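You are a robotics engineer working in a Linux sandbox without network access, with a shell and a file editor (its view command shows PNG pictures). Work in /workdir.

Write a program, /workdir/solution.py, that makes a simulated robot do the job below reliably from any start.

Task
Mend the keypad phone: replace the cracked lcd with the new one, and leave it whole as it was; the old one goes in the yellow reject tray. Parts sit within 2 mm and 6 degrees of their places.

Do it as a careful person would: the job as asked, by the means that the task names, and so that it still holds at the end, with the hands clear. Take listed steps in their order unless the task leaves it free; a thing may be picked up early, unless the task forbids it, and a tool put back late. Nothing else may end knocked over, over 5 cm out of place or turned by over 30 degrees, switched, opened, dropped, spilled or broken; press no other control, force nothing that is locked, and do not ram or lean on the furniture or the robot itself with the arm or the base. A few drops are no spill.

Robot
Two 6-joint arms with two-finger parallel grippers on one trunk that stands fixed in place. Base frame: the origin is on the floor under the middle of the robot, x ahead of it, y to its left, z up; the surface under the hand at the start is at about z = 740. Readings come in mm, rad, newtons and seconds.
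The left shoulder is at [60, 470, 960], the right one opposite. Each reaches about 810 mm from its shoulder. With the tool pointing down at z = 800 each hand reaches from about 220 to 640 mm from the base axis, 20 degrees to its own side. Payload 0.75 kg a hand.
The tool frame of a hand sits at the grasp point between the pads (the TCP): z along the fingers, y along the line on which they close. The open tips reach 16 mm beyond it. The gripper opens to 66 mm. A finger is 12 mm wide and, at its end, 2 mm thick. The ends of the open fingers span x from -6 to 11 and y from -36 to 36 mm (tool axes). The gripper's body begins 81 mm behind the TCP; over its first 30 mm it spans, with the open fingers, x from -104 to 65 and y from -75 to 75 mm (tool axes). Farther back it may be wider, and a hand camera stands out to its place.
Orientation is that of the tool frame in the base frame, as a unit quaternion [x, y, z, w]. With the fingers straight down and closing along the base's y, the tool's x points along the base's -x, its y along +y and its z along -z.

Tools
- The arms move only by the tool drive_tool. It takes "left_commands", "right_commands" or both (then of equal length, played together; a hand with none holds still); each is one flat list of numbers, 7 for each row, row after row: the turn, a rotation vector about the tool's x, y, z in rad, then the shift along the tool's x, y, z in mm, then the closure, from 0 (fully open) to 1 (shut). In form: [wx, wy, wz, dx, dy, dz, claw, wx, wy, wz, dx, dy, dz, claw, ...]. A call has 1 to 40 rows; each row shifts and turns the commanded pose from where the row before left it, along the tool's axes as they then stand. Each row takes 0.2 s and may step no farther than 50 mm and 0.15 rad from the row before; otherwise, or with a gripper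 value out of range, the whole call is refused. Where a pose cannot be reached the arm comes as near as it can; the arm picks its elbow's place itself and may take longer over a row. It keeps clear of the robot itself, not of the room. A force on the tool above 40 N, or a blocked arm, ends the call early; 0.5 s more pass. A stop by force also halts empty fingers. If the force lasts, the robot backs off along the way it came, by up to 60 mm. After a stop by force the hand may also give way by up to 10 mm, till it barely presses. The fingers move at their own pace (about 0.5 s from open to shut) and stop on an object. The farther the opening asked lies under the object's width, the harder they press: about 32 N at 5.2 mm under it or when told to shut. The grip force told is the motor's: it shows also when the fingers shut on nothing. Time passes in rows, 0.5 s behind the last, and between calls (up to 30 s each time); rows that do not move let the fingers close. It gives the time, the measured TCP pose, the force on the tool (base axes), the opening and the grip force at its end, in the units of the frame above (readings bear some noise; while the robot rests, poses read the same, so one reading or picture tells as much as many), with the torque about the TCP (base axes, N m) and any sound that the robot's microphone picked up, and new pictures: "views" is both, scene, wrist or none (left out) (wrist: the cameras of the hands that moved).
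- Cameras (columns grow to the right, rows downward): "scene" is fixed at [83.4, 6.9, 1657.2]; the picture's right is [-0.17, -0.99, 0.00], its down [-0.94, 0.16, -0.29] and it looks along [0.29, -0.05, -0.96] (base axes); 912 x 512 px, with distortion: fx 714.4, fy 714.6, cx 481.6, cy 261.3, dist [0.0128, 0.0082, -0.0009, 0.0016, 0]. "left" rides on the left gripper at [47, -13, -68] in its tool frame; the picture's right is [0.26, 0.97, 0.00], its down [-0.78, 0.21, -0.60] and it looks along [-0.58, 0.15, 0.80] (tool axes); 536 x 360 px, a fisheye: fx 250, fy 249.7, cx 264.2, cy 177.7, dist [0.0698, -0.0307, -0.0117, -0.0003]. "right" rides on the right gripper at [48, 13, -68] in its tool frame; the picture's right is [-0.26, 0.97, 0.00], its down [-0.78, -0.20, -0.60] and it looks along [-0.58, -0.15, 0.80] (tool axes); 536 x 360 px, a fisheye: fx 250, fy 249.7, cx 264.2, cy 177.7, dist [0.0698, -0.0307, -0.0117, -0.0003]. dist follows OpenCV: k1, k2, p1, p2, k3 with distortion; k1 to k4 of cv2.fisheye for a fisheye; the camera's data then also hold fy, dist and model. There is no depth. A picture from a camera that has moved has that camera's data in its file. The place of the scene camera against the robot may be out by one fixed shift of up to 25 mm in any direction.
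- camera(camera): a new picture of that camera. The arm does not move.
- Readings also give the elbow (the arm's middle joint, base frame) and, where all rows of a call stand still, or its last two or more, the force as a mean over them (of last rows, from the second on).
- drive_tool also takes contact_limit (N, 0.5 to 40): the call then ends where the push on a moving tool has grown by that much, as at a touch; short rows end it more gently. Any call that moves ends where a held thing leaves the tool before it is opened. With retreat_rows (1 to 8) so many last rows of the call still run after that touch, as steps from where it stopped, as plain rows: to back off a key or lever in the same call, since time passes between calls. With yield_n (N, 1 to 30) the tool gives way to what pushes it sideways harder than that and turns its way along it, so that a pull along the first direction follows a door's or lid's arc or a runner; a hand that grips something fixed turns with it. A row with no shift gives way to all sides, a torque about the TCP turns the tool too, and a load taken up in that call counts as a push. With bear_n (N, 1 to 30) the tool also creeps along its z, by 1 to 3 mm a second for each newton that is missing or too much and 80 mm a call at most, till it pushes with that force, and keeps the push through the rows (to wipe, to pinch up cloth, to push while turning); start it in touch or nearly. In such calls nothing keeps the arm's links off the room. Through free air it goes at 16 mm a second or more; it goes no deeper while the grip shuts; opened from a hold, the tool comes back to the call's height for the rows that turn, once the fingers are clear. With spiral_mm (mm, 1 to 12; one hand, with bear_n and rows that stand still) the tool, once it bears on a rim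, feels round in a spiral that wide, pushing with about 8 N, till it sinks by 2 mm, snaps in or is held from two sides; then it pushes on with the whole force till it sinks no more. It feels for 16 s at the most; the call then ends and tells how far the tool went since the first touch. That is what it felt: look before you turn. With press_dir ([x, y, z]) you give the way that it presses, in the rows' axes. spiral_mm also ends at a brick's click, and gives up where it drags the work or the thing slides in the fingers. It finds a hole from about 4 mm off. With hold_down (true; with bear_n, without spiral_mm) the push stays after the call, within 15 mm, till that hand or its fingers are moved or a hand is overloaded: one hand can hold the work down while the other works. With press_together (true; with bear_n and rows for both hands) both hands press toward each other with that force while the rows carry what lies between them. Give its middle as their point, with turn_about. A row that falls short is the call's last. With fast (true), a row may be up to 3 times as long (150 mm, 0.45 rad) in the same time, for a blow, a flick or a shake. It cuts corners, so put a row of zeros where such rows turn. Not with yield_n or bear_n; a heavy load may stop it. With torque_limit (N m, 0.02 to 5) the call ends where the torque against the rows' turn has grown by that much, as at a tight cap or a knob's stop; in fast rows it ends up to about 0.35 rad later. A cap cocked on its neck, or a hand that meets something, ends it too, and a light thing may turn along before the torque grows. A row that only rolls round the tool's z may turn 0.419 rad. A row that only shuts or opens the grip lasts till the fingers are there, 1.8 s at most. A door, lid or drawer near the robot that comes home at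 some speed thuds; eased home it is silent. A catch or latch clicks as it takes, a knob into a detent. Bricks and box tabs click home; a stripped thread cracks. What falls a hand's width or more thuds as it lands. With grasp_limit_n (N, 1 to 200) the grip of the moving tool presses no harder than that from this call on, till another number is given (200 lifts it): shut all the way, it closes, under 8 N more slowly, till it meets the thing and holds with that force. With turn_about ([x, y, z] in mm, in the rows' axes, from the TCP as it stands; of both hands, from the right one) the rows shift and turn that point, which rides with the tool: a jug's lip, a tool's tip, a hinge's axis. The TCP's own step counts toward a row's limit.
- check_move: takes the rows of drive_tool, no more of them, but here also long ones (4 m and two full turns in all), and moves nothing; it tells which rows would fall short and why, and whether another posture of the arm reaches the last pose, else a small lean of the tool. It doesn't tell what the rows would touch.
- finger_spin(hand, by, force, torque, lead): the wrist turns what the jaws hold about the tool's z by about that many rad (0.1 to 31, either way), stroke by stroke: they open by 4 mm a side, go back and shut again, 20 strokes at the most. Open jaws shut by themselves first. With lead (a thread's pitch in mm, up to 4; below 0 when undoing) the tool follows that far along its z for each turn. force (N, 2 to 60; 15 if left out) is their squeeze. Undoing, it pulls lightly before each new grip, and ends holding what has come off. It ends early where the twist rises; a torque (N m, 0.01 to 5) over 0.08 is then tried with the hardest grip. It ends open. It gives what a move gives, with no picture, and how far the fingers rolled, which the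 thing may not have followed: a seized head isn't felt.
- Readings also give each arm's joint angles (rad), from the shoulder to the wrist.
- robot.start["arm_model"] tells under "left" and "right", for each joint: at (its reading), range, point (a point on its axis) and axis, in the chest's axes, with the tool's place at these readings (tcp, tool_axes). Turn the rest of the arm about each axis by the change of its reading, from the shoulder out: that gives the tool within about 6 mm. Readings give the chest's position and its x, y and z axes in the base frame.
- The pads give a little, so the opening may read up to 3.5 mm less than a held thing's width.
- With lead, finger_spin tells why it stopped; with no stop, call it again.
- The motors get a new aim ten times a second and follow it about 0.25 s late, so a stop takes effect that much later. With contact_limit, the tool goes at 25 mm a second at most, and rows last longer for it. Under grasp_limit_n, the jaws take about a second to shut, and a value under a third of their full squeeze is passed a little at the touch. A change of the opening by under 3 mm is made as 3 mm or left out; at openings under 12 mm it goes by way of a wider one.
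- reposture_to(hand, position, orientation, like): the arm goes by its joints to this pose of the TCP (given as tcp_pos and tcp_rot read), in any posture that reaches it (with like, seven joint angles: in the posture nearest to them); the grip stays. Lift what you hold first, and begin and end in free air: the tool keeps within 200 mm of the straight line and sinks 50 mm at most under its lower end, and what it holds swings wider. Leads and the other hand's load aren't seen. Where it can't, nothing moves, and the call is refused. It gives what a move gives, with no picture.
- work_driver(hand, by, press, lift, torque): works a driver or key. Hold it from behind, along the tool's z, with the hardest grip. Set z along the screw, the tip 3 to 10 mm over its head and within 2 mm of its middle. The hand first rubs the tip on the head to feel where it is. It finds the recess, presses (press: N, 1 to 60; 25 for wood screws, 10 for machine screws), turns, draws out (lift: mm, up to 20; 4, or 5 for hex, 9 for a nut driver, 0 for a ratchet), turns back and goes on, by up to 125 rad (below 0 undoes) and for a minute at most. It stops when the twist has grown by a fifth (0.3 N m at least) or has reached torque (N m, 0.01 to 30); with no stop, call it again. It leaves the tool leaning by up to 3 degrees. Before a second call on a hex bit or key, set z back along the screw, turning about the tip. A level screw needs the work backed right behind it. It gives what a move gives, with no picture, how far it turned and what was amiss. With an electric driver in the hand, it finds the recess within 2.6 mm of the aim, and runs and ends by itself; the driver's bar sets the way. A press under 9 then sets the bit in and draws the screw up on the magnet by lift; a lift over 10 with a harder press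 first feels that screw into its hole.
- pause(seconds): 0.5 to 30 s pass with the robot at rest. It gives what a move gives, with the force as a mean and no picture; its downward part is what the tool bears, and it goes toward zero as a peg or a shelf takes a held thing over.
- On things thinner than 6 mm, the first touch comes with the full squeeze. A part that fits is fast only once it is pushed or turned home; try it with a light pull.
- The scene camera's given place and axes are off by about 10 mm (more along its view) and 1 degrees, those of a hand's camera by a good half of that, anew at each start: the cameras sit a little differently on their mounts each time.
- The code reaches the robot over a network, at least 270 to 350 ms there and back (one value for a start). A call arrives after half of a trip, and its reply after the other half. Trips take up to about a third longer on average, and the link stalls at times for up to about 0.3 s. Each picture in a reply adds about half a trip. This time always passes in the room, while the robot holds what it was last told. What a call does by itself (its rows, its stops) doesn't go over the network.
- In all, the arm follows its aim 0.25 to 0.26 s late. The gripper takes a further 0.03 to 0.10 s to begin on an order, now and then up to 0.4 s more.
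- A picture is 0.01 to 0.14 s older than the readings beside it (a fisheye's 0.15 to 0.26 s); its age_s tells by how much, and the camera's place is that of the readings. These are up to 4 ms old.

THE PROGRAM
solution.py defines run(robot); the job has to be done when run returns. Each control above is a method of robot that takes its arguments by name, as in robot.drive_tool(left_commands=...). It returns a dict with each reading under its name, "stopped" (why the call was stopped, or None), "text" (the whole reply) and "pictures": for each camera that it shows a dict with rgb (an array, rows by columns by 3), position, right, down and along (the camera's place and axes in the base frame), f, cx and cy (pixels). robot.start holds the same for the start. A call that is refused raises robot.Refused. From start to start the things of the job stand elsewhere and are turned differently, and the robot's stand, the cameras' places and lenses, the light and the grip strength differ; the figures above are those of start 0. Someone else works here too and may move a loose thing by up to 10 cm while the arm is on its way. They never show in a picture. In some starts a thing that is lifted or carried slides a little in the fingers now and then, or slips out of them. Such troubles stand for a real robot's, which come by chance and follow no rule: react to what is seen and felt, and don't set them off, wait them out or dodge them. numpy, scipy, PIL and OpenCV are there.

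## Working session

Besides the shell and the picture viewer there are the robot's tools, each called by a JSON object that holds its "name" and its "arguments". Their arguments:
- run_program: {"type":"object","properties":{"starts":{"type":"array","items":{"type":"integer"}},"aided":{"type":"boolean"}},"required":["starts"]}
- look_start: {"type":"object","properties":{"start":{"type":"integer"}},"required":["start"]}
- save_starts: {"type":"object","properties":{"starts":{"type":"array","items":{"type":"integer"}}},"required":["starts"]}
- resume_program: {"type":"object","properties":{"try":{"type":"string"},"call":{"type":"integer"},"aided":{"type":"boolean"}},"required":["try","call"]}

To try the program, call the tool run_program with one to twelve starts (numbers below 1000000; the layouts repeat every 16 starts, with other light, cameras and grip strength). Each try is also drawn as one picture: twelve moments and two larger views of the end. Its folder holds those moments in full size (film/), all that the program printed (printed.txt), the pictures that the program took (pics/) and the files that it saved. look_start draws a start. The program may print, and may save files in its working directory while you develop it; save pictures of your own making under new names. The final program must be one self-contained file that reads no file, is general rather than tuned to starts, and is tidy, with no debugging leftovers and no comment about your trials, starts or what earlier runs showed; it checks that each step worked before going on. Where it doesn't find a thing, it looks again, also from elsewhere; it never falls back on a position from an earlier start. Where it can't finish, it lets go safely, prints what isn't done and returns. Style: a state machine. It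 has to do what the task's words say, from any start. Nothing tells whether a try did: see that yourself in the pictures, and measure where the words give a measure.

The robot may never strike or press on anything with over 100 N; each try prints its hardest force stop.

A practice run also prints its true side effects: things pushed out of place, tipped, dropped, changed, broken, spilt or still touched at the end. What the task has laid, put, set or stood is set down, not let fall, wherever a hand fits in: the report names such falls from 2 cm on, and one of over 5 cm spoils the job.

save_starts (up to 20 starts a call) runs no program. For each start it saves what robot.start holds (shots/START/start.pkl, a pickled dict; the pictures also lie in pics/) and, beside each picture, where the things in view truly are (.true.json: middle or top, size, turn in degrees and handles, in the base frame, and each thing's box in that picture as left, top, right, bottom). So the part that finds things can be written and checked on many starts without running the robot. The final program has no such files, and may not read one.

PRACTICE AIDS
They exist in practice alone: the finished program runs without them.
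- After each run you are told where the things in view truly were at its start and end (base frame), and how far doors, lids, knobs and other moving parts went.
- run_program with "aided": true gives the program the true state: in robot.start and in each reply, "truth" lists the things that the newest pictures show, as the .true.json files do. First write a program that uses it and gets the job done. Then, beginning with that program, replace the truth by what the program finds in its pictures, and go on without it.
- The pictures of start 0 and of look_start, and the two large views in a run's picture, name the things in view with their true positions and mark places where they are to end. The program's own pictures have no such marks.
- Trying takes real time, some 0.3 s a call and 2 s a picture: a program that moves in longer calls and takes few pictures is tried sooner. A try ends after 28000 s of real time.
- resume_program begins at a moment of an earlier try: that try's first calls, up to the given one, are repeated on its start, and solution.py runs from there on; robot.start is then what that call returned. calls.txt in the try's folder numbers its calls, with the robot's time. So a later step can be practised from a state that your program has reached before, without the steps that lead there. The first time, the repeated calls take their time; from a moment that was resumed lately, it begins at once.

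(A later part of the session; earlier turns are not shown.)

```bash
cd /workdir; ls; ls src dev; wc -l src/*.py; cat mk.sh; cat dev/drops.py
```

```text
__pycache__
dev
mk.sh
pics
runs
shots
solution.py
src
src_v1
src_v2
src_v3
src_v4
src_v5
src_v6
src_v7
start0
tools_ov.py
dev:
b1.py
b2.py
b3.py
base0.py
dbg.py
drops.py
e1.py
e10.py
e10b.py
e11.py
e11b.py
e12.py
e12b.py
e13.py
e13b.py
e14.py
e14b.py
e15.py
e15b.py
e16.py
e16b.py
e17.py
e17b.py
e18.py
e18b.py
e19.py
e19b.py
e2.py
e20.py
e20b.py
e21.py
e21b.py
e3.py
e4.py
e5.py
e6.py
e7.py
e8.py
e8b.py
e9.py
e9b.py
ed.py
fing.pkl
fing.py
geo.py
inphone.pkl
lg.sh
lib.py
mont.py
off.py
plot.py
sh.py
sum.sh
t1.py
t10.py
t11.py
t12.py
t13.py
t14.py
t15.py
t16.py
t17.py
t18.py
t19.py
t2.py
t20.py
t21.py
t22.py
t23.py
t24.py
t25.py
t26.py
t27.py
t28.py
t29.py
t3.py
t30.py
t31.py
t4.py
t40.py
t5.py
t6.py
t7.py
t8.py
t9.py
trace.py
vw.py
x0.py
z1.py
z2.py
z3.py
z4.py
z5.py
z6.py

src:
a_geo.py
b_pic.py
c_fit.py
d_models.py
e_hand.py
f_job.py
  106 src/a_geo.py
   91 src/b_pic.py
  201 src/c_fit.py
  228 src/d_models.py
  297 src/e_hand.py
  634 src/f_job.py
 1557 total
#!/bin/bash
# ./mk.sh            traced build;  ./mk.sh final   plain build;  ./mk.sh <state.pkl>   traced build that resumes
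cd /workdir; cat src/[a-z]_*.py > dev/lib.py
if [ "$1" = final ]; then cp dev/lib.py solution.py; else cat dev/lib.py dev/trace.py > solution.py; [ -n "$1" ] && echo "RESUME='$1'" >> solution.py; fi
python3 -m py_compile solution.py

# ===== development only: let go of each carried part once, at the holder's edge, to exercise the recovery
_glide=Hand.glide; _dropped=set(); _rng=None
def _dglide(h,step,z):
    global _rng
    if _rng is None: _rng=np.random.default_rng(int(abs(h.pose[1,3])*1000))
    key=(h.part.name,step[0]>0)
    if key not in _dropped:
        _dropped.add(key); d=_rng.uniform(26,40)
        _glide(h,step*((1-d/60) if step[0]>0 else d/60),z); part,h.part=h.part,None; part.pose=with_height(h.pose@h.hold,TABLE+part.height)
        h.look(); a=tt(part.name); h.set_opening(66.0); h.look(); log('DROPPED',part.name,a,'->',tt(part.name))
        t=_TRUTH.get(part.name.lower())
        if t and t['tilt']>100: raise Stuck('test drop flipped')
        raise Mishap('test drop')
    _glide(h,step,z)
Hand.glide=_dglide
```

```bash
cd /workdir; cat src/a_*.py src/b_*.py
```

```text
import re
from collections import Counter
from contextlib import suppress
from enum import Enum
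from functools import partial

import cv2
import numpy as np
from scipy.spatial.transform import Rotation

# ---------------------------------------------------------------- rigid poses

UP = np.array([0.0, 0.0, 1.0])


def pose(rot=None, pos=(0.0, 0.0, 0.0)):
    out = np.eye(4)
    if rot is not None:
        out[:3, :3] = rot
    out[:3, 3] = pos
    return out


def shift(x=0.0, y=0.0, z=0.0):
    return pose(pos=(x, y, z))


def turn(axis, degrees):
    return pose(Rotation.from_euler(axis, degrees, degrees=True).as_matrix())


def inverse(t):
    return pose(t[:3, :3].T, -t[:3, :3].T @ t[:3, 3])


def apply(t, points):
    return np.asarray(points, float) @ t[:3, :3].T + t[:3, 3]


def from_twist(v):
    """The pose with rotation vector v[:3] and position v[3:]."""
    return pose(Rotation.from_rotvec(v[:3]).as_matrix(), v[3:])


def to_twist(t):
    return np.r_[Rotation.from_matrix(t[:3, :3]).as_rotvec(), t[:3, 3]]


def gap(goal, now):
    """Turn and shift from one pose to another, in base axes."""
    return np.r_[Rotation.from_matrix(goal[:3, :3] @ now[:3, :3].T).as_rotvec(),
                 goal[:3, 3] - now[:3, 3]]


def moved(t, v):
    """A pose after a turn about its own origin and a shift, in base axes."""
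    return pose(Rotation.from_rotvec(v[:3]).as_matrix() @ t[:3, :3], t[:3, 3] + v[3:])


def raised(t, height):
    return shift(z=height) @ t


def yaw_of(t):
    return np.degrees(np.arctan2(t[1, 0], t[0, 0]))


def lean_of(t):
    """Degrees between a pose's z and the z of the frame it is given in."""
    return np.degrees(np.arccos(np.clip(t[2, 2], -1.0, 1.0)))


def lying(x, y, z, yaw):
    return shift(x, y, z) @ turn('z', yaw)


def levelled(t):
    return lying(*t[:3, 3], yaw_of(t))


def with_height(t, z):
    return raised(t, z - t[2, 3])


def apart(a, b):
    """The level distance between two poses."""
    return np.hypot(*(a[:2, 3] - b[:2, 3]))


def within(points, place, size, margin):
    """Which of the points lie over a rectangle of this size, widened by a margin, at this place."""
    return (np.abs(apply(inverse(levelled(place)), points)[..., :2]) < np.array(size) / 2 + margin).all(-1)


def wrapped(degrees):
    return (degrees + 180.0) % 360.0 - 180.0


def grid(xs, ys, z=0.0):
    return np.stack(np.meshgrid(xs, ys, z), -1).reshape(-1, 3)


def unit(v):
    return v / (np.linalg.norm(v, axis=-1, keepdims=True) + 1e-12)


# ------------------------------------------------------------------- pictures

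class Picture:
    """A picture with its lens, and the camera's pose in the base frame."""

    def __init__(self, data, camera=None):
        self.rgb = cv2.GaussianBlur(np.asarray(data['rgb'], np.float32), (0, 0), 0.6)
        self.focal = np.array([data['f'], data.get('fy', data['f'])], float)
        self.centre = np.array([data['cx'], data['cy']], float)
        self.dist = np.r_[np.asarray(data.get('dist', []), float), np.zeros(5)]
        self.fisheye = data.get('model') == 'fisheye'
        if camera is None:
            u, _, v = np.linalg.svd(np.array([data['right'], data['down'], data['along']], float).T)
            camera = pose(u @ v, data['position'])
        self.camera = camera
        height, width = self.rgb.shape[:2]
        self.clear = np.zeros((height, width), np.uint8)
        self.clear[3:-3, 3:-3] = 1
        if self.fisheye:
            v, u = np.ogrid[:height, :width]
            self.clear[np.hypot(u - self.centre[0], v - self.centre[1]) > 1.02 * self.focal[0]] = 0

    def pixels(self, points):
        """Pixels of points given in the camera's frame."""
        p, k = np.asarray(points, float), self.dist
        if self.fisheye:
            r = np.hypot(p[..., 0], p[..., 1]) + 1e-9
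            t = np.minimum(np.arctan2(r, p[..., 2]), 1.35)
            t2 = t * t
            xy = p[..., :2] * (t * (1 + t2 * (k[0] + t2 * (k[1] + t2 * (k[2] + t2 * k[3])))) / r)[..., None]
        else:
            depth = np.maximum(p[..., 2], 1.0)
            a, b = np.clip(p[..., 0] / depth, -2, 2), np.clip(p[..., 1] / depth, -2, 2)
            r2 = a * a + b * b
            s = 1 + r2 * (k[0] + r2 * (k[1] + r2 * k[4]))
            xy = np.stack([a * s + 2 * k[2] * a * b + k[3] * (r2 + 2 * a * a),
                           b * s + k[2] * (r2 + 2 * b * b) + 2 * k[3] * a * b], -1)
        return xy * self.focal + self.centre

    def project(self, points):
        """Pixels of points given in the base frame."""
        return self.pixels(apply(inverse(self.camera), points))

    def hide(self, points, margin=3):
        """Mark the convex hull of these base-frame points as hiding what lies behind."""
        points = np.asarray(points, float)
        between = [(1 - a) * points[:, None] + a * points[None] for a in (0.0, 0.25, 0.5)]
        hull = cv2.convexHull(np.round(self.project(np.reshape(between, (-1, 3)))).astype(np.int32))
        cv2.fillConvexPoly(self.clear, hull, 0)
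        cv2.polylines(self.clear, [hull], True, 0, 2 * margin + 1)

    def is_clear(self, uv):
        height, width = self.clear.shape
        u = np.clip(np.round(uv[..., 0]).astype(int), 0, width - 1)
        v = np.clip(np.round(uv[..., 1]).astype(int), 0, height - 1)
        return self.clear[v, u] > 0

    def colours(self, points):
        """The colours seen at base-frame points, and which of them are in view."""
        uv = self.project(points)
        return sample(self.rgb, uv), self.is_clear(uv)


def sample(image, uv):
    """Bilinear samples of an image at an array of pixels of any shape."""
    flat = uv.reshape(-1, 2).astype(np.float32)
    count = len(flat)
    flat = np.vstack([flat, np.zeros((-count % 512, 2), np.float32)]).reshape(-1, 512, 2)
    out = cv2.remap(image, flat[..., 0], flat[..., 1], cv2.INTER_LINEAR, borderMode=cv2.BORDER_REPLICATE)
    return out.reshape((-1,) + image.shape[2:])[:count].reshape(uv.shape[:-1] + image.shape[2:])


def find_edges(image, uv, normal, tint, reach):
    """Along each normal: the offset and height of the steepest fall of the tinted value."""
    steps = np.arange(-reach - 1.5, reach + 1.51, 0.5)
    side = normal[:, ::-1] * [1, -1]
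    line = uv[:, None] + steps[None, :, None] * normal[:, None]
    colours = sum(sample(image, line + a * side[:, None]) for a in (-1, 0, 1)) / 3
    profile = np.einsum('nkc,nc->nk', colours, tint)
    fall = (profile[:, :-4] - profile[:, 4:] + profile[:, 1:-3] - profile[:, 3:-1]) / 1.5
    steps = steps[2:-2]
    peak = np.zeros(fall.shape, bool)
    peak[:, 1:-1] = (fall[:, 1:-1] >= fall[:, :-2]) & (fall[:, 1:-1] >= fall[:, 2:])
    merit = np.where(peak, np.sqrt(np.maximum(fall, 0)) * np.exp(-0.5 * (steps / reach) ** 2), 0)
    at = np.clip(merit.argmax(1), 1, len(steps) - 2)
    rows = np.arange(len(uv))
    a, b, c = fall[rows, at - 1], fall[rows, at], fall[rows, at + 1]
    offset = steps[at] + 0.5 * np.clip(0.5 * (a - c) / np.minimum(a - 2 * b + c, -1e-6), -1, 1)
    return offset, np.where(peak[rows, at], b, 0)
```

```bash
cd /workdir; cat src/c_*.py src/d_*.py
```

```text
# --------------------------------------------------------------- edge models

class Edges:
    """Points on a thing's edges, each with its direction, its outward side and the colour step there.

    drop is the height of a wall of the same colour under the edge: where the
    camera sees that wall, the step lies at the wall's foot. With a drop of NaN
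    the wall's look is unknown, and the edge is left out there.
    """

    FIELDS = ('point', 'along', 'out', 'tint', 'drop')

    def __init__(self, point, along, out, tint, drop):
        self.point, self.along, self.out, self.tint, self.drop = point, along, out, tint, drop

    def __add__(self, other):
        return Edges(*(np.concatenate([getattr(self, f), getattr(other, f)]) for f in self.FIELDS))

    def __len__(self):
        return len(self.point)

    def only(self, keep):
        return Edges(*(getattr(self, f)[keep] for f in self.FIELDS))

    def seen_from(self, in_camera):
        """The edges as they show to a camera in whose frame the thing has this pose."""
        facing = ((inverse(in_camera)[:3, 3] - self.point) * self.out).sum(1) > 0
        point = self.point - np.outer(np.where(facing, self.drop, 0.0), UP)
        return Edges(point, self.along, self.out, self.tint, self.drop).only(np.isfinite(point[:, 2]))

    def outline(self, picture, in_camera):
        """The points' pixels, and their outward normals in the picture."""
        uv, ahead, outside = picture.pixels(apply(in_camera, np.array(
            [self.point, self.point + 0.3 * self.along, self.point + 0.3 * self.out])))
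        normal = unit(ahead - uv)[:, ::-1] * [1, -1]
        return uv, normal * np.where(((outside - uv) * normal).sum(1) < 0, -1, 1)[:, None]


def segment(a, b, out, tint, drop=0.0, spacing=2.0):
    a, b = np.array(a, float), np.array(b, float)
    count = max(2, int(round(np.linalg.norm(b - a) / spacing)) + 1)
    rows = np.ones((count, 1))
    return Edges(np.linspace(a, b, count), rows * unit(b - a), rows * np.array(out, float),
                 rows * np.array(tint, float), np.full(count, float(drop)))


def rectangle(x0, x1, half, z, tint, drop=0.0, corner=1.5, hole=False, y=0.0, sides='xXyY', spacing=2.0):
    """The edges of a level rectangle whose inside (for a hole: outside) has the tint."""
    s = -1.0 if hole else 1.0
    y0, y1 = y - half, y + half
    lines = {'x': ((x0, y0 + corner, z), (x0, y1 - corner, z), (-s, 0, 0)),
             'X': ((x1, y0 + corner, z), (x1, y1 - corner, z), (s, 0, 0)),
             'y': ((x0 + corner, y0, z), (x1 - corner, y0, z), (0, -s, 0)),
             'Y': ((x0 + corner, y1, z), (x1 - corner, y1, z), (0, s, 0))}
    parts = [segment(*lines[side], tint, drop, spacing) for side in sides]
    return sum(parts[1:], parts[0])


class Fit:
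    """A fitted pose, with the number of edge points in view and of those that agree."""

    def __init__(self, t, in_view, count):
        self.pose, self.in_view, self.count = t, in_view, count
        self.share = count / max(in_view, 1)
        self.merit, self.sound, self.model = count, False, None


EDGE_MIN = 10.0
LEVEL = [np.eye(4)]
LEANING = LEVEL + [turn('x', a) for a in (-55.0, -30.0, 30.0, 55.0)] + [turn('y', a) for a in (-45.0, -22.0, 22.0, 45.0)]


def refine(views, start, sigma, reaches=(6, 4, 2.5, 2), prior=None):
    """Fit one pose to the edges in (picture, edges) views.

    sigma holds the prior's spread: degrees about, and mm along, the thing's axes.
    """
    prior = start if prior is None else prior
    stiff = 1.0 / np.r_[np.radians(sigma[:3]), sigma[3:]]
    nudges = np.diag([1e-4] * 3 + [1e-2] * 3)
    nudged = [from_twist(v) for v in nudges]
    t = start
    for reach in reaches:
        found = []
        for picture, model in views:
            to_camera = inverse(picture.camera)
            edges = model.seen_from(to_camera @ t)
            uv, normal = edges.outline(picture, to_camera @ t)
            offset, height = find_edges(picture.rgb, uv, normal, edges.tint, reach)
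            goal = uv + offset[:, None] * normal
            clear = picture.is_clear(uv) & picture.is_clear(goal)
            found.append((picture, to_camera, edges.point[clear], goal[clear], normal[clear], height[clear]))
        height = np.concatenate([f[5] for f in found])
        trust = np.clip(height / (2.5 * EDGE_MIN), 0, 1) * (height > EDGE_MIN)

        def misses(at):
            return np.concatenate([((pic.pixels(apply(cam @ at, p)) - q) * n).sum(1)
                                   for pic, cam, p, q, n, _ in found])

        for scale in (0.6, 0.4, 0.25, 0.25):
            miss = misses(t)
            slope = np.array([misses(t @ n) - miss for n in nudged]).T / nudges.diagonal()
            weight = trust / (1 + (miss / (scale * max(reach, 2))) ** 2) ** 2 / 0.6 ** 2
            normal_matrix = slope.T @ (slope * weight[:, None]) + np.diag(stiff ** 2)
            pull = slope.T @ (weight * miss) + stiff ** 2 * to_twist(inverse(prior) @ t)
            t = t @ from_twist(-np.linalg.solve(normal_matrix, pull))
    return Fit(t, len(height), int(((np.abs(misses(t)) < 0.8) & (height > EDGE_MIN)).sum()))


def best_guesses(picture, edges, guesses, keep=3, blur=1.5):
    """The poses, of many, at which the edges best meet the picture's colour steps."""
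    image = cv2.GaussianBlur(picture.rgb, (0, 0), blur)
    guesses = inverse(picture.camera) @ np.asarray(guesses)
    edges = edges.seen_from(guesses[len(guesses) // 2]).only(slice(None, None, max(1, len(edges) // 80)))
    scores = []
    for chunk in np.array_split(guesses, 1 + len(guesses) // 1000):
        uv, outside = (picture.pixels(p @ chunk[:, :3, :3].transpose(0, 2, 1) + chunk[:, None, :3, 3])
                       for p in (edges.point, edges.point + 0.3 * edges.out))
        step = unit(outside - uv) * 1.3 * blur
        fall = ((sample(image, uv - step) - sample(image, uv + step)) * edges.tint).sum(-1)
        scores.append((np.tanh(np.maximum(fall, -3.0) / 30.0) * picture.is_clear(uv)).sum(1))
    best = []
    for i in np.argsort(-np.concatenate(scores))[:300]:
        if all(np.abs(apply(guesses[i], edges.point) - apply(b, edges.point)).max() > 3.0 for b in best):
            best.append(guesses[i])
            if len(best) == keep:
                break
    return [picture.camera @ b for b in best]


def spread_around(t, xy, step, yaws=(0.0,), depths=(0.0,), way=UP):
    """A grid of poses round t, in its own axes; the depths count along a way."""
    line = np.arange(-np.ceil(xy / step), np.ceil(xy / step) + 0.5) * step
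    offsets = (grid(line, line)[:, None] + np.outer(depths, way)).reshape(-1, 3)
    out = np.tile(np.array([turn('z', yaw) for yaw in yaws])[:, None], (1, len(offsets), 1, 1))
    out[:, :, :3, 3] = offsets
    return t @ out.reshape(-1, 4, 4)


class Model:
    """How a thing looks: its edges, the share of them that has to show, its patches of colour and its marks.

    A mark is (points, other points, tint, least): each of the points shows more
    of the tint than three quarters of what its partner shows, by at least so much.
    """

    def __init__(self, edges, least_share, patches, marks=()):
        self.edges, self.least_share, self.patches, self.marks = edges, least_share, patches, marks

    def judged(self, picture, fit):
        faults, in_view = 0, 0
        for points, partners, tint, least in self.marks:
            (here, seen), (there, seen_too) = (picture.colours(apply(fit.pose, p)) for p in (points, partners))
            faults += (((here - 0.75 * there) @ tint < least) & seen & seen_too).sum()
            in_view += (seen & seen_too).sum()
        fit.merit, fit.model = fit.count - 3 * faults, self
        fit.sound = (fit.share > self.least_share and fit.count > 0.3 * len(self.edges)
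                     and faults <= 0.2 * in_view)
        return fit

    def locate(self, picture, guess, xy, yaw=4.0, depth=0.0, sigma=(3, 3, 6, 10, 10, 6)):
        """Search round a guess for the thing, and fit it; the guess wins unless another fit is clearly better."""
        eye = apply(inverse(guess), picture.camera[:3, 3])
        distance = np.linalg.norm(eye)
        pixel = distance / picture.focal[0]
        blur = max(np.clip(0.7 / pixel, 0.6, 1.5), xy / 18.0 / pixel)
        step = max(1.0, 2.0 * blur * pixel)
        size = np.linalg.norm(self.edges.point[:, :2], axis=1).max()
        yaws = np.linspace(-yaw, yaw, 1 + 2 * int(np.ceil(np.radians(yaw) * size / (1.5 * step))))
        depths = np.linspace(-depth, depth, 1 + 2 * int(np.ceil(depth * size / distance / (1.5 * step))))
        reaches = np.clip(np.array([2.4, 1.6, 1.0, 0.8]) / pixel, 1.5, 6.0)
        guesses = spread_around(guess, xy, step, yaws, depths, unit(eye))
        fits = [self.judged(picture, refine([(picture, self.edges)], start, np.array(sigma, float), reaches, guess))
                for start in [guess] + best_guesses(picture, self.edges, guesses, blur=blur)]
        return max(fits, key=lambda fit: fit.merit + (0.05 * fit.count if fit is fits[0] else 0.0))

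    def fit_at(self, picture, patch, blob, leans):
        """The best fit of the thing, turned any way and with one of these leans, with a patch of it at a point."""
        slack = 2.0 + 0.05 * np.sqrt(patch.area)
        ray = picture.camera[:3, 3] - blob
        distance = np.linalg.norm(ray)

        def best_from(starts):
            return max((self.locate(picture, start, slack, 4.0, 0.06 * distance, (8, 8, 10, 20, 20, 20))
                        for start in starts), key=lambda fit: fit.merit)

        depths = np.linspace(-10.0, 30.0, 1 + int(2500.0 / distance) // 4) if len(leans) > 1 else [0.0]
        turns = spread_around(shift(*blob), slack, slack / 2, np.arange(0.0, 360.0, 4.0), depths, unit(ray))
        blur = np.clip(1.2 * picture.focal[0] / distance, 0.8, 3.0)
        fit = best_from(start for lean in leans for start in best_guesses(
            picture, self.edges, turns @ lean @ shift(*-np.array(patch.place)), 1 + 2 // len(leans), blur))
        return best_from([fit.pose, fit.pose @ turn('z', 180.0)])

    def search(self, picture, centre, radius, leans, may_be):
        """The sound fits within a square round a point, at places where the thing may be."""
        blobs = [(patch, blob) for patch in self.patches
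                 for blob in patch.blobs(picture, np.array(centre, float), radius)[:12] if may_be(shift(*blob))]
        fits = [self.fit_at(picture, patch, blob, leans) for patch, blob in blobs[:12 if leans is LEVEL else 3]]
        return [fit for fit in fits if fit.sound and may_be(fit.pose)]


# ---------------------------------------------------- the things, and finding them
# Each thing's frame lies in the middle of its top, with x toward the phone's keypad end.

TABLE = 740.0
BRIGHT = np.array([0.33, 0.34, 0.33])
RED = np.array([1.0, -1.0, 0.0])
GREEN = np.array([-1.0, 1.0, 0.0])
ORANGE = np.array([0.8, 0.0, -0.8])
YELLOW = np.array([0.4, 0.4, -0.8])
PALE = np.array([0.5, 0.25, 0.25])
STEEP = 22.0


class Patch:
    """A plainly coloured piece of a thing: its area in mm2, its place on the thing, its hues and least saturation.

    Without hues it is white: far paler than most of what lies round it.
    """

    def __init__(self, area, place=(0.0, 0.0, 0.0), hues=None, saturation=0.28):
        self.area, self.place, self.hues, self.saturation = area, place, hues, saturation

    def shows(self, picture, points):
        """Which of a grid of points have this colour, and which of them are in view."""
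        colours, in_view = picture.colours(points)
        if self.hues is None:
            paleness = colours.min(-1)
            return in_view & (paleness > 1.4 * np.median(np.r_[paleness[in_view], 0.0])), in_view
        hue, saturation, value = cv2.split(cv2.cvtColor(colours, cv2.COLOR_RGB2HSV))
        return (in_view & (value > 50) & (saturation > self.saturation)
                & ((hue - self.hues[0]) % 360 < self.hues[1] - self.hues[0])), in_view

    def blobs(self, picture, centre, radius, pitch=1.25):
        """Middles of such pieces in the level square round a base-frame point, the nearest first."""
        line = np.arange(-radius, radius, pitch)
        mask = self.shows(picture, (centre + grid(line, line)).reshape(len(line), -1, 3))[0]
        _, _, stats, middles = cv2.connectedComponentsWithStats(mask.astype(np.uint8))
        fitting = np.abs(np.log(stats[1:, cv2.CC_STAT_AREA] * pitch ** 2 / self.area) + 0.3) < 1.0
        middles = middles[1:][fitting] * pitch - radius
        return [centre + np.r_[m, 0.0] for m in sorted(middles, key=np.linalg.norm)]


def fascia_model(plate=0.0):
    """A red frame with two windows, whose plate lies so far under the top."""
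    return Model(rectangle(-57.0, 57.0, 25.0, 0.0, RED, drop=6.2, corner=10.0)
                 + rectangle(-46.5, -7.5, 18.2, -plate, RED, drop=0.45, hole=True)
                 + rectangle(3.65, 49.25, 18.2, -plate, RED, drop=0.45, hole=True),
                 0.6, [Patch(2600.0, (-2.0, 0.0, 0.0), (-18, 16))])


def mat_model():
    """Twelve dark keys, and a row with a green, a grey and a red one."""
    def key(row, column, tint):
        x, y = 8.6 * (row - 2), 11.5 * (column - 1)
        return rectangle(x - 3.85, x + 3.85, 5.3, 0.0, tint, corner=1.2, y=y, spacing=2.7)

    grey, side = grid([-18.7, -15.7], [-2.5, 0.0, 2.5]), np.array([0.0, 11.5, 0.0])
    return Model(sum((key(row, column, -BRIGHT) for row in range(1, 5) for column in range(3)),
                     key(0, 0, 1.5 * GREEN) + key(0, 2, RED)), 0.42,
                 [Patch(80.0, (-17.2, -11.5, 0.0), (85, 170), 0.25), Patch(80.0, (-17.2, 11.5, 0.0), (-18, 12), 0.3)],
                 [(grey - side, grey, GREEN, 8.0), (grey + side, grey, RED, 12.0)])


def mat_back_model():
    """An evenly white rectangle."""
    border = rectangle(-21.5, 21.5, 15.0, 0.0, BRIGHT, corner=3.0, spacing=8.0).point
    return Model(rectangle(-24.0, 24.0, 17.5, 0.0, PALE, spacing=2.5), 0.8, [Patch(1900.0)],
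                 [(0.5 * border, border, BRIGHT, 15.0)])


def tab_model(edges, depth, marks):
    """An LCD with these edges and marks, and an orange tab so far under the top at one end."""
    tab = grid([30.0, 31.5, 33.0], [-4.5, -1.5, 1.5, 4.5], -depth)
    return Model(edges + rectangle(25.0, 36.0, 8.0, -depth, ORANGE, sides='XyY', spacing=1.3), 0.55,
                 [Patch(200.0, (28.5, 0.0, 0.0), (10, 38))], marks + [(tab, tab - (15.0, 0.0, -depth), ORANGE, 15.0)])


def lcd_model():
    """A glass in a pale frame."""
    frame = rectangle(-20.6, 20.6, 16.6, 0.0, BRIGHT, corner=4.0, spacing=6.0)
    return tab_model(rectangle(-22.0, 22.0, 18.0, 0.0, PALE, drop=np.nan, sides='xyY')
                     + segment((22.0, -16.5, 0), (22.0, -9.5, 0), (1, 0, 0), PALE, np.nan)
                     + segment((22.0, 9.5, 0), (22.0, 16.5, 0), (1, 0, 0), PALE, np.nan)
                     + segment((22.0, -6.0, 0), (22.0, 6.0, 0), (1, 0, 0), -ORANGE, np.nan)
                     + rectangle(-20.5, 20.5, 16.5, 0.0, BRIGHT, hole=True),
                     3.6, [(frame.point, frame.point - 4.5 * frame.out, BRIGHT, 0.0)])


def lcd_back_model():
    border = rectangle(-20.6, 20.6, 16.6, 0.0, BRIGHT, corner=4.0, spacing=6.0).point
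    return tab_model(rectangle(-22.0, 22.0, 18.0, 0.0, PALE), 1.7, [(0.6 * border, border, BRIGHT, 25.0)])


def fitted_lcd_model():
    """The LCD in the opened phone, next to the white sheet that lies under the keys."""
    lcd = lcd_model()
    lcd.edges += rectangle(38.1, 78.2, 19.2, -3.8, BRIGHT, corner=3.0)
    return lcd


def tray_model():
    return Model(rectangle(-55.0, 55.0, 45.0, 0.0, YELLOW, drop=22.0, corner=11.0, spacing=3.0),
                 0.6, [Patch(10500.0, hues=(36, 65), saturation=0.45)])


class Surface:
    """The table as one picture shows it: its usual tone and brightness."""

    AREA = grid(np.arange(200.0, 480.0, 6.0), np.arange(-350.0, 350.0, 6.0), TABLE)

    def __init__(self, picture):
        self.picture = picture
        tone, light = self.looks(self.AREA)
        counts, bins = np.histogram(tone, np.arange(-0.1, 0.25, 0.005))
        self.tone = bins[np.convolve(counts, np.ones(7), 'same').argmax()] + 0.0025
        self.light = np.median(np.r_[light[np.abs(tone - self.tone) < 0.02], 0.0])

    def looks(self, points):
        """How much bluer than red, and how bright, those of the points are that are in view."""
        colours, in_view = self.picture.colours(points)
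        colours = colours[in_view]
        return (colours[:, 2] - colours[:, 0]) / (colours.sum(1) + 30.0), colours.sum(1)

    def covered(self, points):
        """How many of the points show something other than the table."""
        return int((np.abs(self.looks(points)[0] - self.tone) > 0.04).sum())

    def is_paper(self, points):
        tone, light = self.looks(points)
        return ((np.abs(tone - self.tone + 0.1) < 0.06) & (light > 0.9 * self.light)).sum() > 0.35 * len(tone)


class Thing:
    """Something that the cameras can find: its looks, its size and where it was last seen.

    looks are the models of the faces that it may turn up, and model is the one that was last seen.
    top is the height at which it is looked for, and footprint what it takes up of the table.
    """

    def __init__(self, name, model, size, top, footprint=None):
        self.name, self.front, self.top = name, model, top
        self.length, self.width, self.height = size
        self.footprint = footprint or size[:2]
        self.pose = self.home = self.back = None
        self.show(model)

    def show(self, model):
        self.model, self.looks = model, [model]

    def rim(self, margin=0.0):
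        """Points round the thing's top, in its own frame."""
        x, y = self.length / 2 + margin, self.width / 2 + margin
        return rectangle(-x, x, y, 0.0, BRIGHT, corner=0.0, spacing=8.0).point

    def hull(self):
        return grid([-self.length / 2, self.length / 2], [-self.width / 2, self.width / 2], [0.0, -self.height])


class Handle:
    """Two faces by which a part can be held: their distance, the opening for coming down round them,
    and the least and the most depth of the fingers under the part's top."""

    def __init__(self, width, spread, depths):
        self.width, self.spread, self.depths = width, spread, depths


class Part(Thing):
    """A part of the phone. It is held by its sides; by its ends only where it leans on something.

    snaps tells whether it clicks home, and push is the most that it is pressed with. home is its
    place in the phone until it is first taken out. seat is the pose that it is to get there, as
    read in the grasp that will put it in, so that the arm's errors cancel.
    """

    def __init__(self, name, faces, size, top, sides, ends, push, snaps, home=None, footprint=None):
        super().__init__(name, faces[0], size, top, footprint)
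        self.back, self.sides, self.ends = faces[1], sides, ends
        self.push, self.snaps, self.home = push, snaps, home
        self.seat = self.grasp = None
        self.attempts = 0

    def has_fallen(self, over):
        """Note that the part fell from over a place, and may lie on either face."""
        self.pose = with_height(levelled(over), TABLE + self.height)
        self.model, self.looks = self.front, [self.front, self.back]

    def to_grasp(self):
        """The pose that the hand goes by: that of the part, unless it leans too steeply for a grasp."""
        return self.pose if lean_of(self.pose) < STEEP else levelled(self.pose)

    def is_seated(self, proud=1.5):
        off = inverse(self.seat) @ self.pose
        return np.hypot(*off[:2, 3]) < 1.8 and off[2, 3] < proud and abs(yaw_of(off)) < 3.0 and lean_of(off) < 3.0

    def foot(self):
        x, y = self.length / 2, self.width / 2
        return grid(np.linspace(-x, x, 13), np.linspace(-y, y, 7), -self.height)

    def finger_room(self):
        """Points of the table beside the part that the open fingers need."""
        return grid(np.linspace(-12.0, 12.0, 4), np.outer([-1, 1], self.sides.spread / 2 + np.array([4, 9, 14])),
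                    -self.height)

    def room(self):
        """Points that cover what the part and the open fingers need of the table."""
        x, y, reach = self.length / 2 + 14.0, self.width / 2 + 6.0, self.sides.spread / 2 + 16.0
        return np.r_[grid(np.linspace(-x, x, 13), np.linspace(-y, y, 7), -self.height),
                     grid([-20.0, -10.0, 0.0, 10.0, 20.0], [-reach, reach], -self.height)]


def new_things():
    """The fascia, the key mat, the cracked LCD, the new LCD (which lies on a board) and the tray.

    The fascia is longer than the fingers open: its ends are those of the bridge between its windows.
    """
    lcd = dict(faces=(lcd_model(), lcd_back_model()), size=(44.0, 36.0, 5.5), push=26.0, snaps=True,
               sides=Handle(36.0, 48.0, (1.3, 2.7)), ends=Handle(44.0, 56.0, (1.8, 3.8)))
    return (Part('fascia', (fascia_model(), fascia_model(6.2)), (114.0, 50.0, 7.0), TABLE + 34.0,
                 sides=Handle(50.0, 60.0, (3.8, 5.8)), ends=Handle(11.2, 28.0, (5.0, 9.0)),
                 push=33.0, snaps=True, home=shift()),
            Part('key mat', (mat_model(), mat_back_model()), (48.0, 35.0, 7.2), TABLE + 35.0,
                 sides=Handle(35.0, 48.0, (1.9, 3.8)), ends=Handle(48.0, 60.0, (4.5, 8.0)),
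                 push=7.0, snaps=False, home=shift(27.0, 0.0, 1.0)),
            Part('cracked LCD', top=TABLE + 32.5, home=shift(-27.0, 0.0, -1.5), footprint=(72.0, 36.0), **lcd),
            Part('new LCD', top=TABLE + 17.0, footprint=(90.0, 75.0), **lcd),
            Thing('tray', tray_model(), (110.0, 90.0, 22.0), TABLE + 22.0))
```

```bash
cd /workdir; cat src/e_*.py
```

```text
# ------------------------------------------------------------------ the hands

FULL_OPENING = 66.0
TIP = np.array([3.6, 0.0, 16.0])          # middle of the fingers' ends, tool frame
TIP_WIDTH = 10.0
WRIST = np.array([0.0, 0.0, -200.0, 1.0])  # where the wrist's axes meet, tool frame
DOWN = pose(np.diag([-1.0, 1.0, -1.0]))
PALM = np.array([0.0, 0.0, -110.0, 1.0])   # middle of the gripper's body, tool frame
NEAREST = 256.0                           # any nearer, and the gripper's body meets the trunk
REACH, MOST_ROLL = 582.0, 150.0           # mm from shoulder to wrist; degrees that the hand turns either way
JOINTS = [0, 1, 3, 4, 5, 6]
ROW_MM, ROW_RAD = 30.0, 0.12
MOST_CALLS = 1500
SHOULDER_PLAY = 0.030                     # rad of command that friction takes when the shoulder turns round


def finger_edges(opening):
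    """The outline of the two fingers' ends, as the hand's camera sees it (tool frame)."""
    parts = []
    for s in (-1.0, 1.0):
        y = s * opening / 2
        for a, b, out in (((8.91, y + s * 3.1, 13.83), (14.61, y + s * 14.8, -14.07), (1, s, 0)),
                          ((-2.0, y + s * 0.15, 13.83), (-11.92, y + s * 2.86, -14.07), (-1, -s, 0)),
                          ((6.53, y - s * 0.05, 15.94), (0.7, y - s * 0.05, 15.98), (0, -s, 0))):
            parts.append(segment(a, b, unit(np.array(out, float)), -BRIGHT, spacing=2.3 if out[0] else 1.0))
    return sum(parts[1:], parts[0])


def finger_hulls(opening):
    """Convex pieces that cover the fingers (tool frame)."""
    tip = [(8.5, 0, 16), (8.5, 2.3, 16), (-1.3, 0, 16), (-1.3, 2.3, 16)]
    middle = [(17, 0, -25), (17, 19.5, -25), (-16, 3, -25), (-16, 19.5, -25)]
    knuckle = [(24, 0, -36), (24, 24, -36), (26, 0, -46), (26, 26, -46), (20, 0, -65), (20, 30, -65),
               (-28, 4, -60), (-28, 30, -60)]
    return [(np.array(piece, float) + (0, opening / 2, 0)) * (1, s, 1)
            for s in (-1, 1) for piece in (tip + middle, middle + knuckle)]


class Stuck(Exception):
    """A step did not work, and the job can't go on."""


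class Mishap(Exception):
    """A step did not work, and is worth starting again."""


class Hand:
    """One arm: its readings, its commanded pose, and moves that allow for the joints' friction."""

    def __init__(self, robot, side):
        self.robot, self.side = robot, side
        self.model = robot.start['arm_model'][side]
        self.chest = pose(np.array(robot.start['chest axes'], float).T, robot.start['chest position'])
        self.shoulder = apply(self.chest, self.model['point'][1])
        self.snapped = False
        self.part = self.hold = self.grasp = self.picture = None
        self.take(robot.start)
        self.command = self.pose.copy()
        self.calls = 0
        self.adrift = False
        self.trail, self.weight, self.deeper = np.zeros(6), 2.5, 0.0
        self.claw = 1.0 - min(self.opening / FULL_OPENING, 1.0)
        self.mount = inverse(self.pose) @ Picture(robot.start['pictures'][side]).camera

    def take(self, reply):
        key = self.side + '_'
        self.reply = reply
        for sound in re.findall('snap|pop', ' '.join(re.findall('heard:(.*)', reply['text']))):
            self.snapped = sound == 'snap'
        self.pose = pose(Rotation.from_quat(reply[key + 'tcp_rot']).as_matrix(), reply[key + 'tcp_pos'])
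        self.angles = np.array(reply[key + 'joint angles'], float)[JOINTS]
        self.opening = reply[key + 'opening']
        self.grip = reply[key + 'finger_force']
        self.wrench = np.r_[reply[key + 'ft_torque'], reply[key + 'contact_force']]

    def kinematics(self, angles):
        """The tool's pose and Jacobian at these joint angles."""
        t, axes, points = self.chest, [], []
        for j, angle in zip(JOINTS, angles):
            axis, point = unit(np.array(self.model['axis'][j], float)), np.array(self.model['point'][j], float)
            axes.append(t[:3, :3] @ axis)
            points.append(apply(t, point))
            rot = Rotation.from_rotvec(axis * (angle - self.model['at'][j])).as_matrix()
            t = t @ pose(rot, point - rot @ point)
        tool = t @ pose(Rotation.from_matrix(np.array(self.model['tool_axes'], float).T).as_matrix(),
                        self.model['tcp'])
        return tool, np.vstack([np.transpose(axes), np.cross(axes, tool[:3, 3] - np.array(points)).T])

    def strain(self, tools):
        """For one or many tool poses: how far the arm is stretched (mm), and how far the hand is rolled (degrees)."""
        arm = (tools @ WRIST)[..., :3] - self.shoulder
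        facing = np.arctan2(-tools[..., 0, 1], tools[..., 1, 1])
        return np.linalg.norm(arm, axis=-1), wrapped(np.degrees(facing - np.arctan2(arm[..., 1], arm[..., 0])))

    def leaned(self, tool):
        """A pose, leaned toward the shoulder as far as the arm needs to reach it."""
        for _ in range(40):
            if self.strain(tool)[0] <= REACH:
                return tool
            axis = unit(np.cross(tool[:3, 2], tool[:3, 3] - self.shoulder))
            tool = moved(tool, np.r_[0.015 * axis, 0.0, 0.0, 0.0])
        raise Mishap('the %s arm does not reach there' % self.side)

    def drive(self, goals, still=0, speed=ROW_MM, **options):
        """Lead the commanded pose through these poses, then stand for some rows."""
        rows, at = [], self.command
        for goal in goals:
            step = gap(goal, at)
            count = int(max(1, np.ceil(np.linalg.norm(step[3:]) / speed), np.ceil(np.linalg.norm(step[:3]) / ROW_RAD)))
            for _ in range(count):
                ahead = moved(at, step / count)
                rows.append(list(to_twist(inverse(at) @ ahead)) + [self.claw])
                at = ahead
        rows += [[0.0] * 6 + [self.claw]] * still
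        self.calls += 1
        if len(rows) > 120 or self.calls > MOST_CALLS:
            raise Stuck('the %s arm has moved more than the job should take' % self.side)
        self.command = at
        for first in range(0, len(rows), 40):
            flat = [float(v) for row in rows[first:first + 40] for v in row]
            self.take(self.robot.drive_tool(**{self.side + '_commands': flat}, **options))
            if self.reply['stopped'] or 'out of reach' in self.reply['text']:
                self.command, self.adrift = self.pose.copy(), True
                break
        if self.part and self.opening < self.grasp.handle(self.part).width - 6.0:
            part, self.part = self.part, None
            part.has_fallen(self.pose @ self.hold)
            raise Mishap('the %s slipped out of the fingers' % part.name)
        if self.adrift:
            raise Mishap('the %s arm was stopped on its way' % self.side)

    def anchor(self):
        """In free air: make the commanded pose known again, after a call that was cut short."""
        self.command, self.adrift = self.pose.copy(), False
        with suppress(self.robot.Refused):
            self.take(self.robot.reposture_to(
                hand=self.side, position=self.pose[:3, 3].tolist(),
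                orientation=Rotation.from_matrix(self.pose[:3, :3]).as_quat().tolist(),
                like=[float(a) for a in self.reply[self.side + '_joint angles']]))

    def set_opening(self, width, **options):
        self.claw = float(np.clip(1.0 - width / FULL_OPENING, 0.0, 1.0))
        self.drive([], still=5, **options)

    def travel(self, *goals):
        """A long move. It ends some millimetres off, and up to 15 mm low unless it ends downward."""
        self.drive([moved(goal, self.trail) for goal in goals], still=1)

    def fly(self, goal, floor, lane=np.inf):
        """Go to a pose or above it, no lower than a floor. The way across lies at the nearer end's x, or at a lane's."""
        start, end = (self.leaned(with_height(t, max(t[2, 3], floor))) for t in (self.pose, goal))
        way = [start] if self.pose[2, 3] < floor - 5.0 else []
        if apart(start, end) > 60.0 or np.linalg.norm(gap(end, start)[:3]) > 1.0:
            lane = max(min(start[0, 3], end[0, 3], lane), NEAREST + 20.0)
            first, last = (shift(x=lane - t[0, 3]) @ t for t in (start, end))
            middle = moved(first, gap(last, first) / 2)
            if abs((self.strain(first)[1] + self.strain(last)[1]) / 2 - self.strain(middle)[1]) > 90.0:
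                middle = moved(middle, np.r_[np.pi * UP, 0.0, 0.0, 0.0])
            way += [self.leaned(t) for t in (first, middle, last)]
        self.travel(*way, end)

    def glide(self, step, height):
        """A short level move, at a height."""
        start = raised(self.command, height - self.pose[2, 3])
        self.drive([start, shift(*step) @ start], still=1, speed=15.0)

    def land(self, goal):
        """Come down on a pose from above, and note how the arm trails and feels when it sinks freely."""
        aim = moved(goal, self.trail)
        self.drive([raised(aim, 24.0), raised(aim, 12.0), aim], still=1)
        self.trail, self.weight = gap(self.command, self.pose), self.wrench[5]

    def sink(self, goal, margin=0.6):
        """Creep down to a pose's height, steering toward it; False where something is in the way."""
        for _ in range(20):
            miss = gap(goal, self.pose)
            left, off = -miss[5], np.hypot(miss[3], miss[4])
            if left < margin:
                return True
            step = 0.6 * miss
            step[:3] -= np.clip(step[:3], -0.003, 0.003)
            step[3:5] *= max(1.0 - 0.3 / (off + 1e-6), 0.0)
            step[5] = -np.clip(0.4 * left, 0.7, 5.0)
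            self.drive([moved(self.command, step)], still=1)
            if self.load() > 4.5:
                return False
        return False

    def steer(self, goal, gain, slack, rise, stride=1.2):
        """One small step: up or down by so much, and sideways toward a pose that is more than the slack away."""
        miss = gap(goal, self.pose)
        off = np.hypot(*miss[3:5])
        sideways = unit(miss[3:5]) * np.clip(gain * (off - slack), 0.0, stride)
        self.drive([moved(self.command, np.r_[miss[:3] * (0.3, 0.3, 0.7), sideways, rise])], still=1)

    def load(self):
        """How hard something holds the hand up (N)."""
        return self.wrench[5] - self.weight

    def touch_down(self, most):
        """Go on down till something bears the hand; tell whether it did within so many mm."""
        lowest = self.pose[2, 3] - most
        for _ in range(int(most) + 8):
            if self.load() > 5.0:
                return True
            if self.pose[2, 3] < lowest:
                break
            self.drive([raised(self.command, -1.5)], still=1)
        return False

    def slackened(self, share):
        """The command that holds the hand where it is, with this share of the shoulder's friction turned round."""
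        jacobian = self.kinematics(self.angles)[1]
        return moved(self.pose, self.trail + jacobian[:, 1] * share * SHOULDER_PLAY * np.sign(jacobian[5, 1]))

    def ease(self):
        """Stop pressing on things."""
        self.drive([self.slackened(0.15)], still=1)

    def lift(self, height, speed=8.0):
        """Straight up. The shoulder has to turn round first, or the wrist would swing the fingers aside."""
        start = self.slackened(1.0)
        self.drive([start, raised(start, height)], still=1, speed=speed)

    def let_go(self, back_off=0.0):
        """Open without dragging the part, and rise off it."""
        part, self.part = self.part, None
        part.pose = self.pose @ self.hold
        self.ease()
        self.set_opening(min(self.grasp.handle(part).width + 11.0, FULL_OPENING))
        if back_off:
            self.drive([self.command @ shift(z=-back_off)], still=1, speed=10.0)
        self.lift(20.0)

    def look(self):
        self.drive([], still=1, views='wrist')
        self.picture = Picture(self.reply['pictures'][self.side], self.pose @ self.mount)
        return self.picture

    def masked(self, picture):
        """The hand's newest picture, without its fingers and what they hold."""
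        for hull in finger_hulls(self.opening):
            picture.hide(apply(self.pose, hull))
        if self.part:
            picture.hide(apply(self.pose @ self.hold, self.part.hull()))
            picture.hide(apply(self.pose @ self.hold, self.part.model.edges.point[::4]))
        return picture

    def calibrate(self):
        """Find how the camera sits on the hand, from the outline of the fingers."""
        views = []
        for width in (42.0, FULL_OPENING):
            self.set_opening(width)
            self.drive([], still=1, views='wrist')
            views.append((Picture(self.reply['pictures'][self.side], np.eye(4)), finger_edges(self.opening)))
        fit = fit_mount(views, self.mount)
        self.mount = inverse(fit.pose)
        return fit


def fit_mount(views, given):
    """The tool's pose in the camera's frame."""
    guess = inverse(given)
    starts = best_guesses(*views[-1], spread_around(np.eye(4), 17.0, 1.0, depths=np.arange(-28, 29, 4.0)) @ guess)
    fits = [refine(views, s, np.array([0.5, 0.5, 0.5, 20, 20, 20]), prior=guess) for s in starts]
    return max(fits, key=lambda fit: fit.count)


class Grasp:
    """A way to hold things: with which hand, by how many degrees turned, how far leaning, and how far off the middle.

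    With a tilt below 0 the hand leans to the side of its camera.
    """

    def __init__(self, hand, flip, tilt, off=(0.0, 0.0, 0.0)):
        self.hand, self.flip, self.tilt = hand, flip, tilt
        self.tool = turn('z', flip) @ shift(*off) @ DOWN @ turn('y', tilt) @ shift(*-TIP)

    def handle(self, part):
        return part.ends if self.flip % 180 else part.sides

    def upright(self):
        return Grasp(self.hand, self.flip, 0)

    def on(self, place, depth=0.0):
        """The tool's pose with the fingers' lowest corners so far under the top of a thing at this place."""
        return place @ shift(z=TIP_WIDTH / 2 * abs(np.sin(np.radians(self.tilt))) - depth) @ self.tool

    def cost(self, places, margin=10.0):
        """How awkward the grasp is at one or many places; infinite where the arm does not reach."""
        tools = np.asarray(places) @ self.tool
        stretch, roll = self.hand.strain(tools)
        cost = abs(self.tilt) + np.abs(roll) / 8.0 + np.interp(stretch, (500.0, 568.0, 668.0), (0.0, 7.0, 67.0))
        return np.where((stretch < REACH - margin) & (np.abs(roll) < MOST_ROLL - margin)
                        & ((tools @ PALM)[..., 0] > NEAREST + margin), cost, np.inf)
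```

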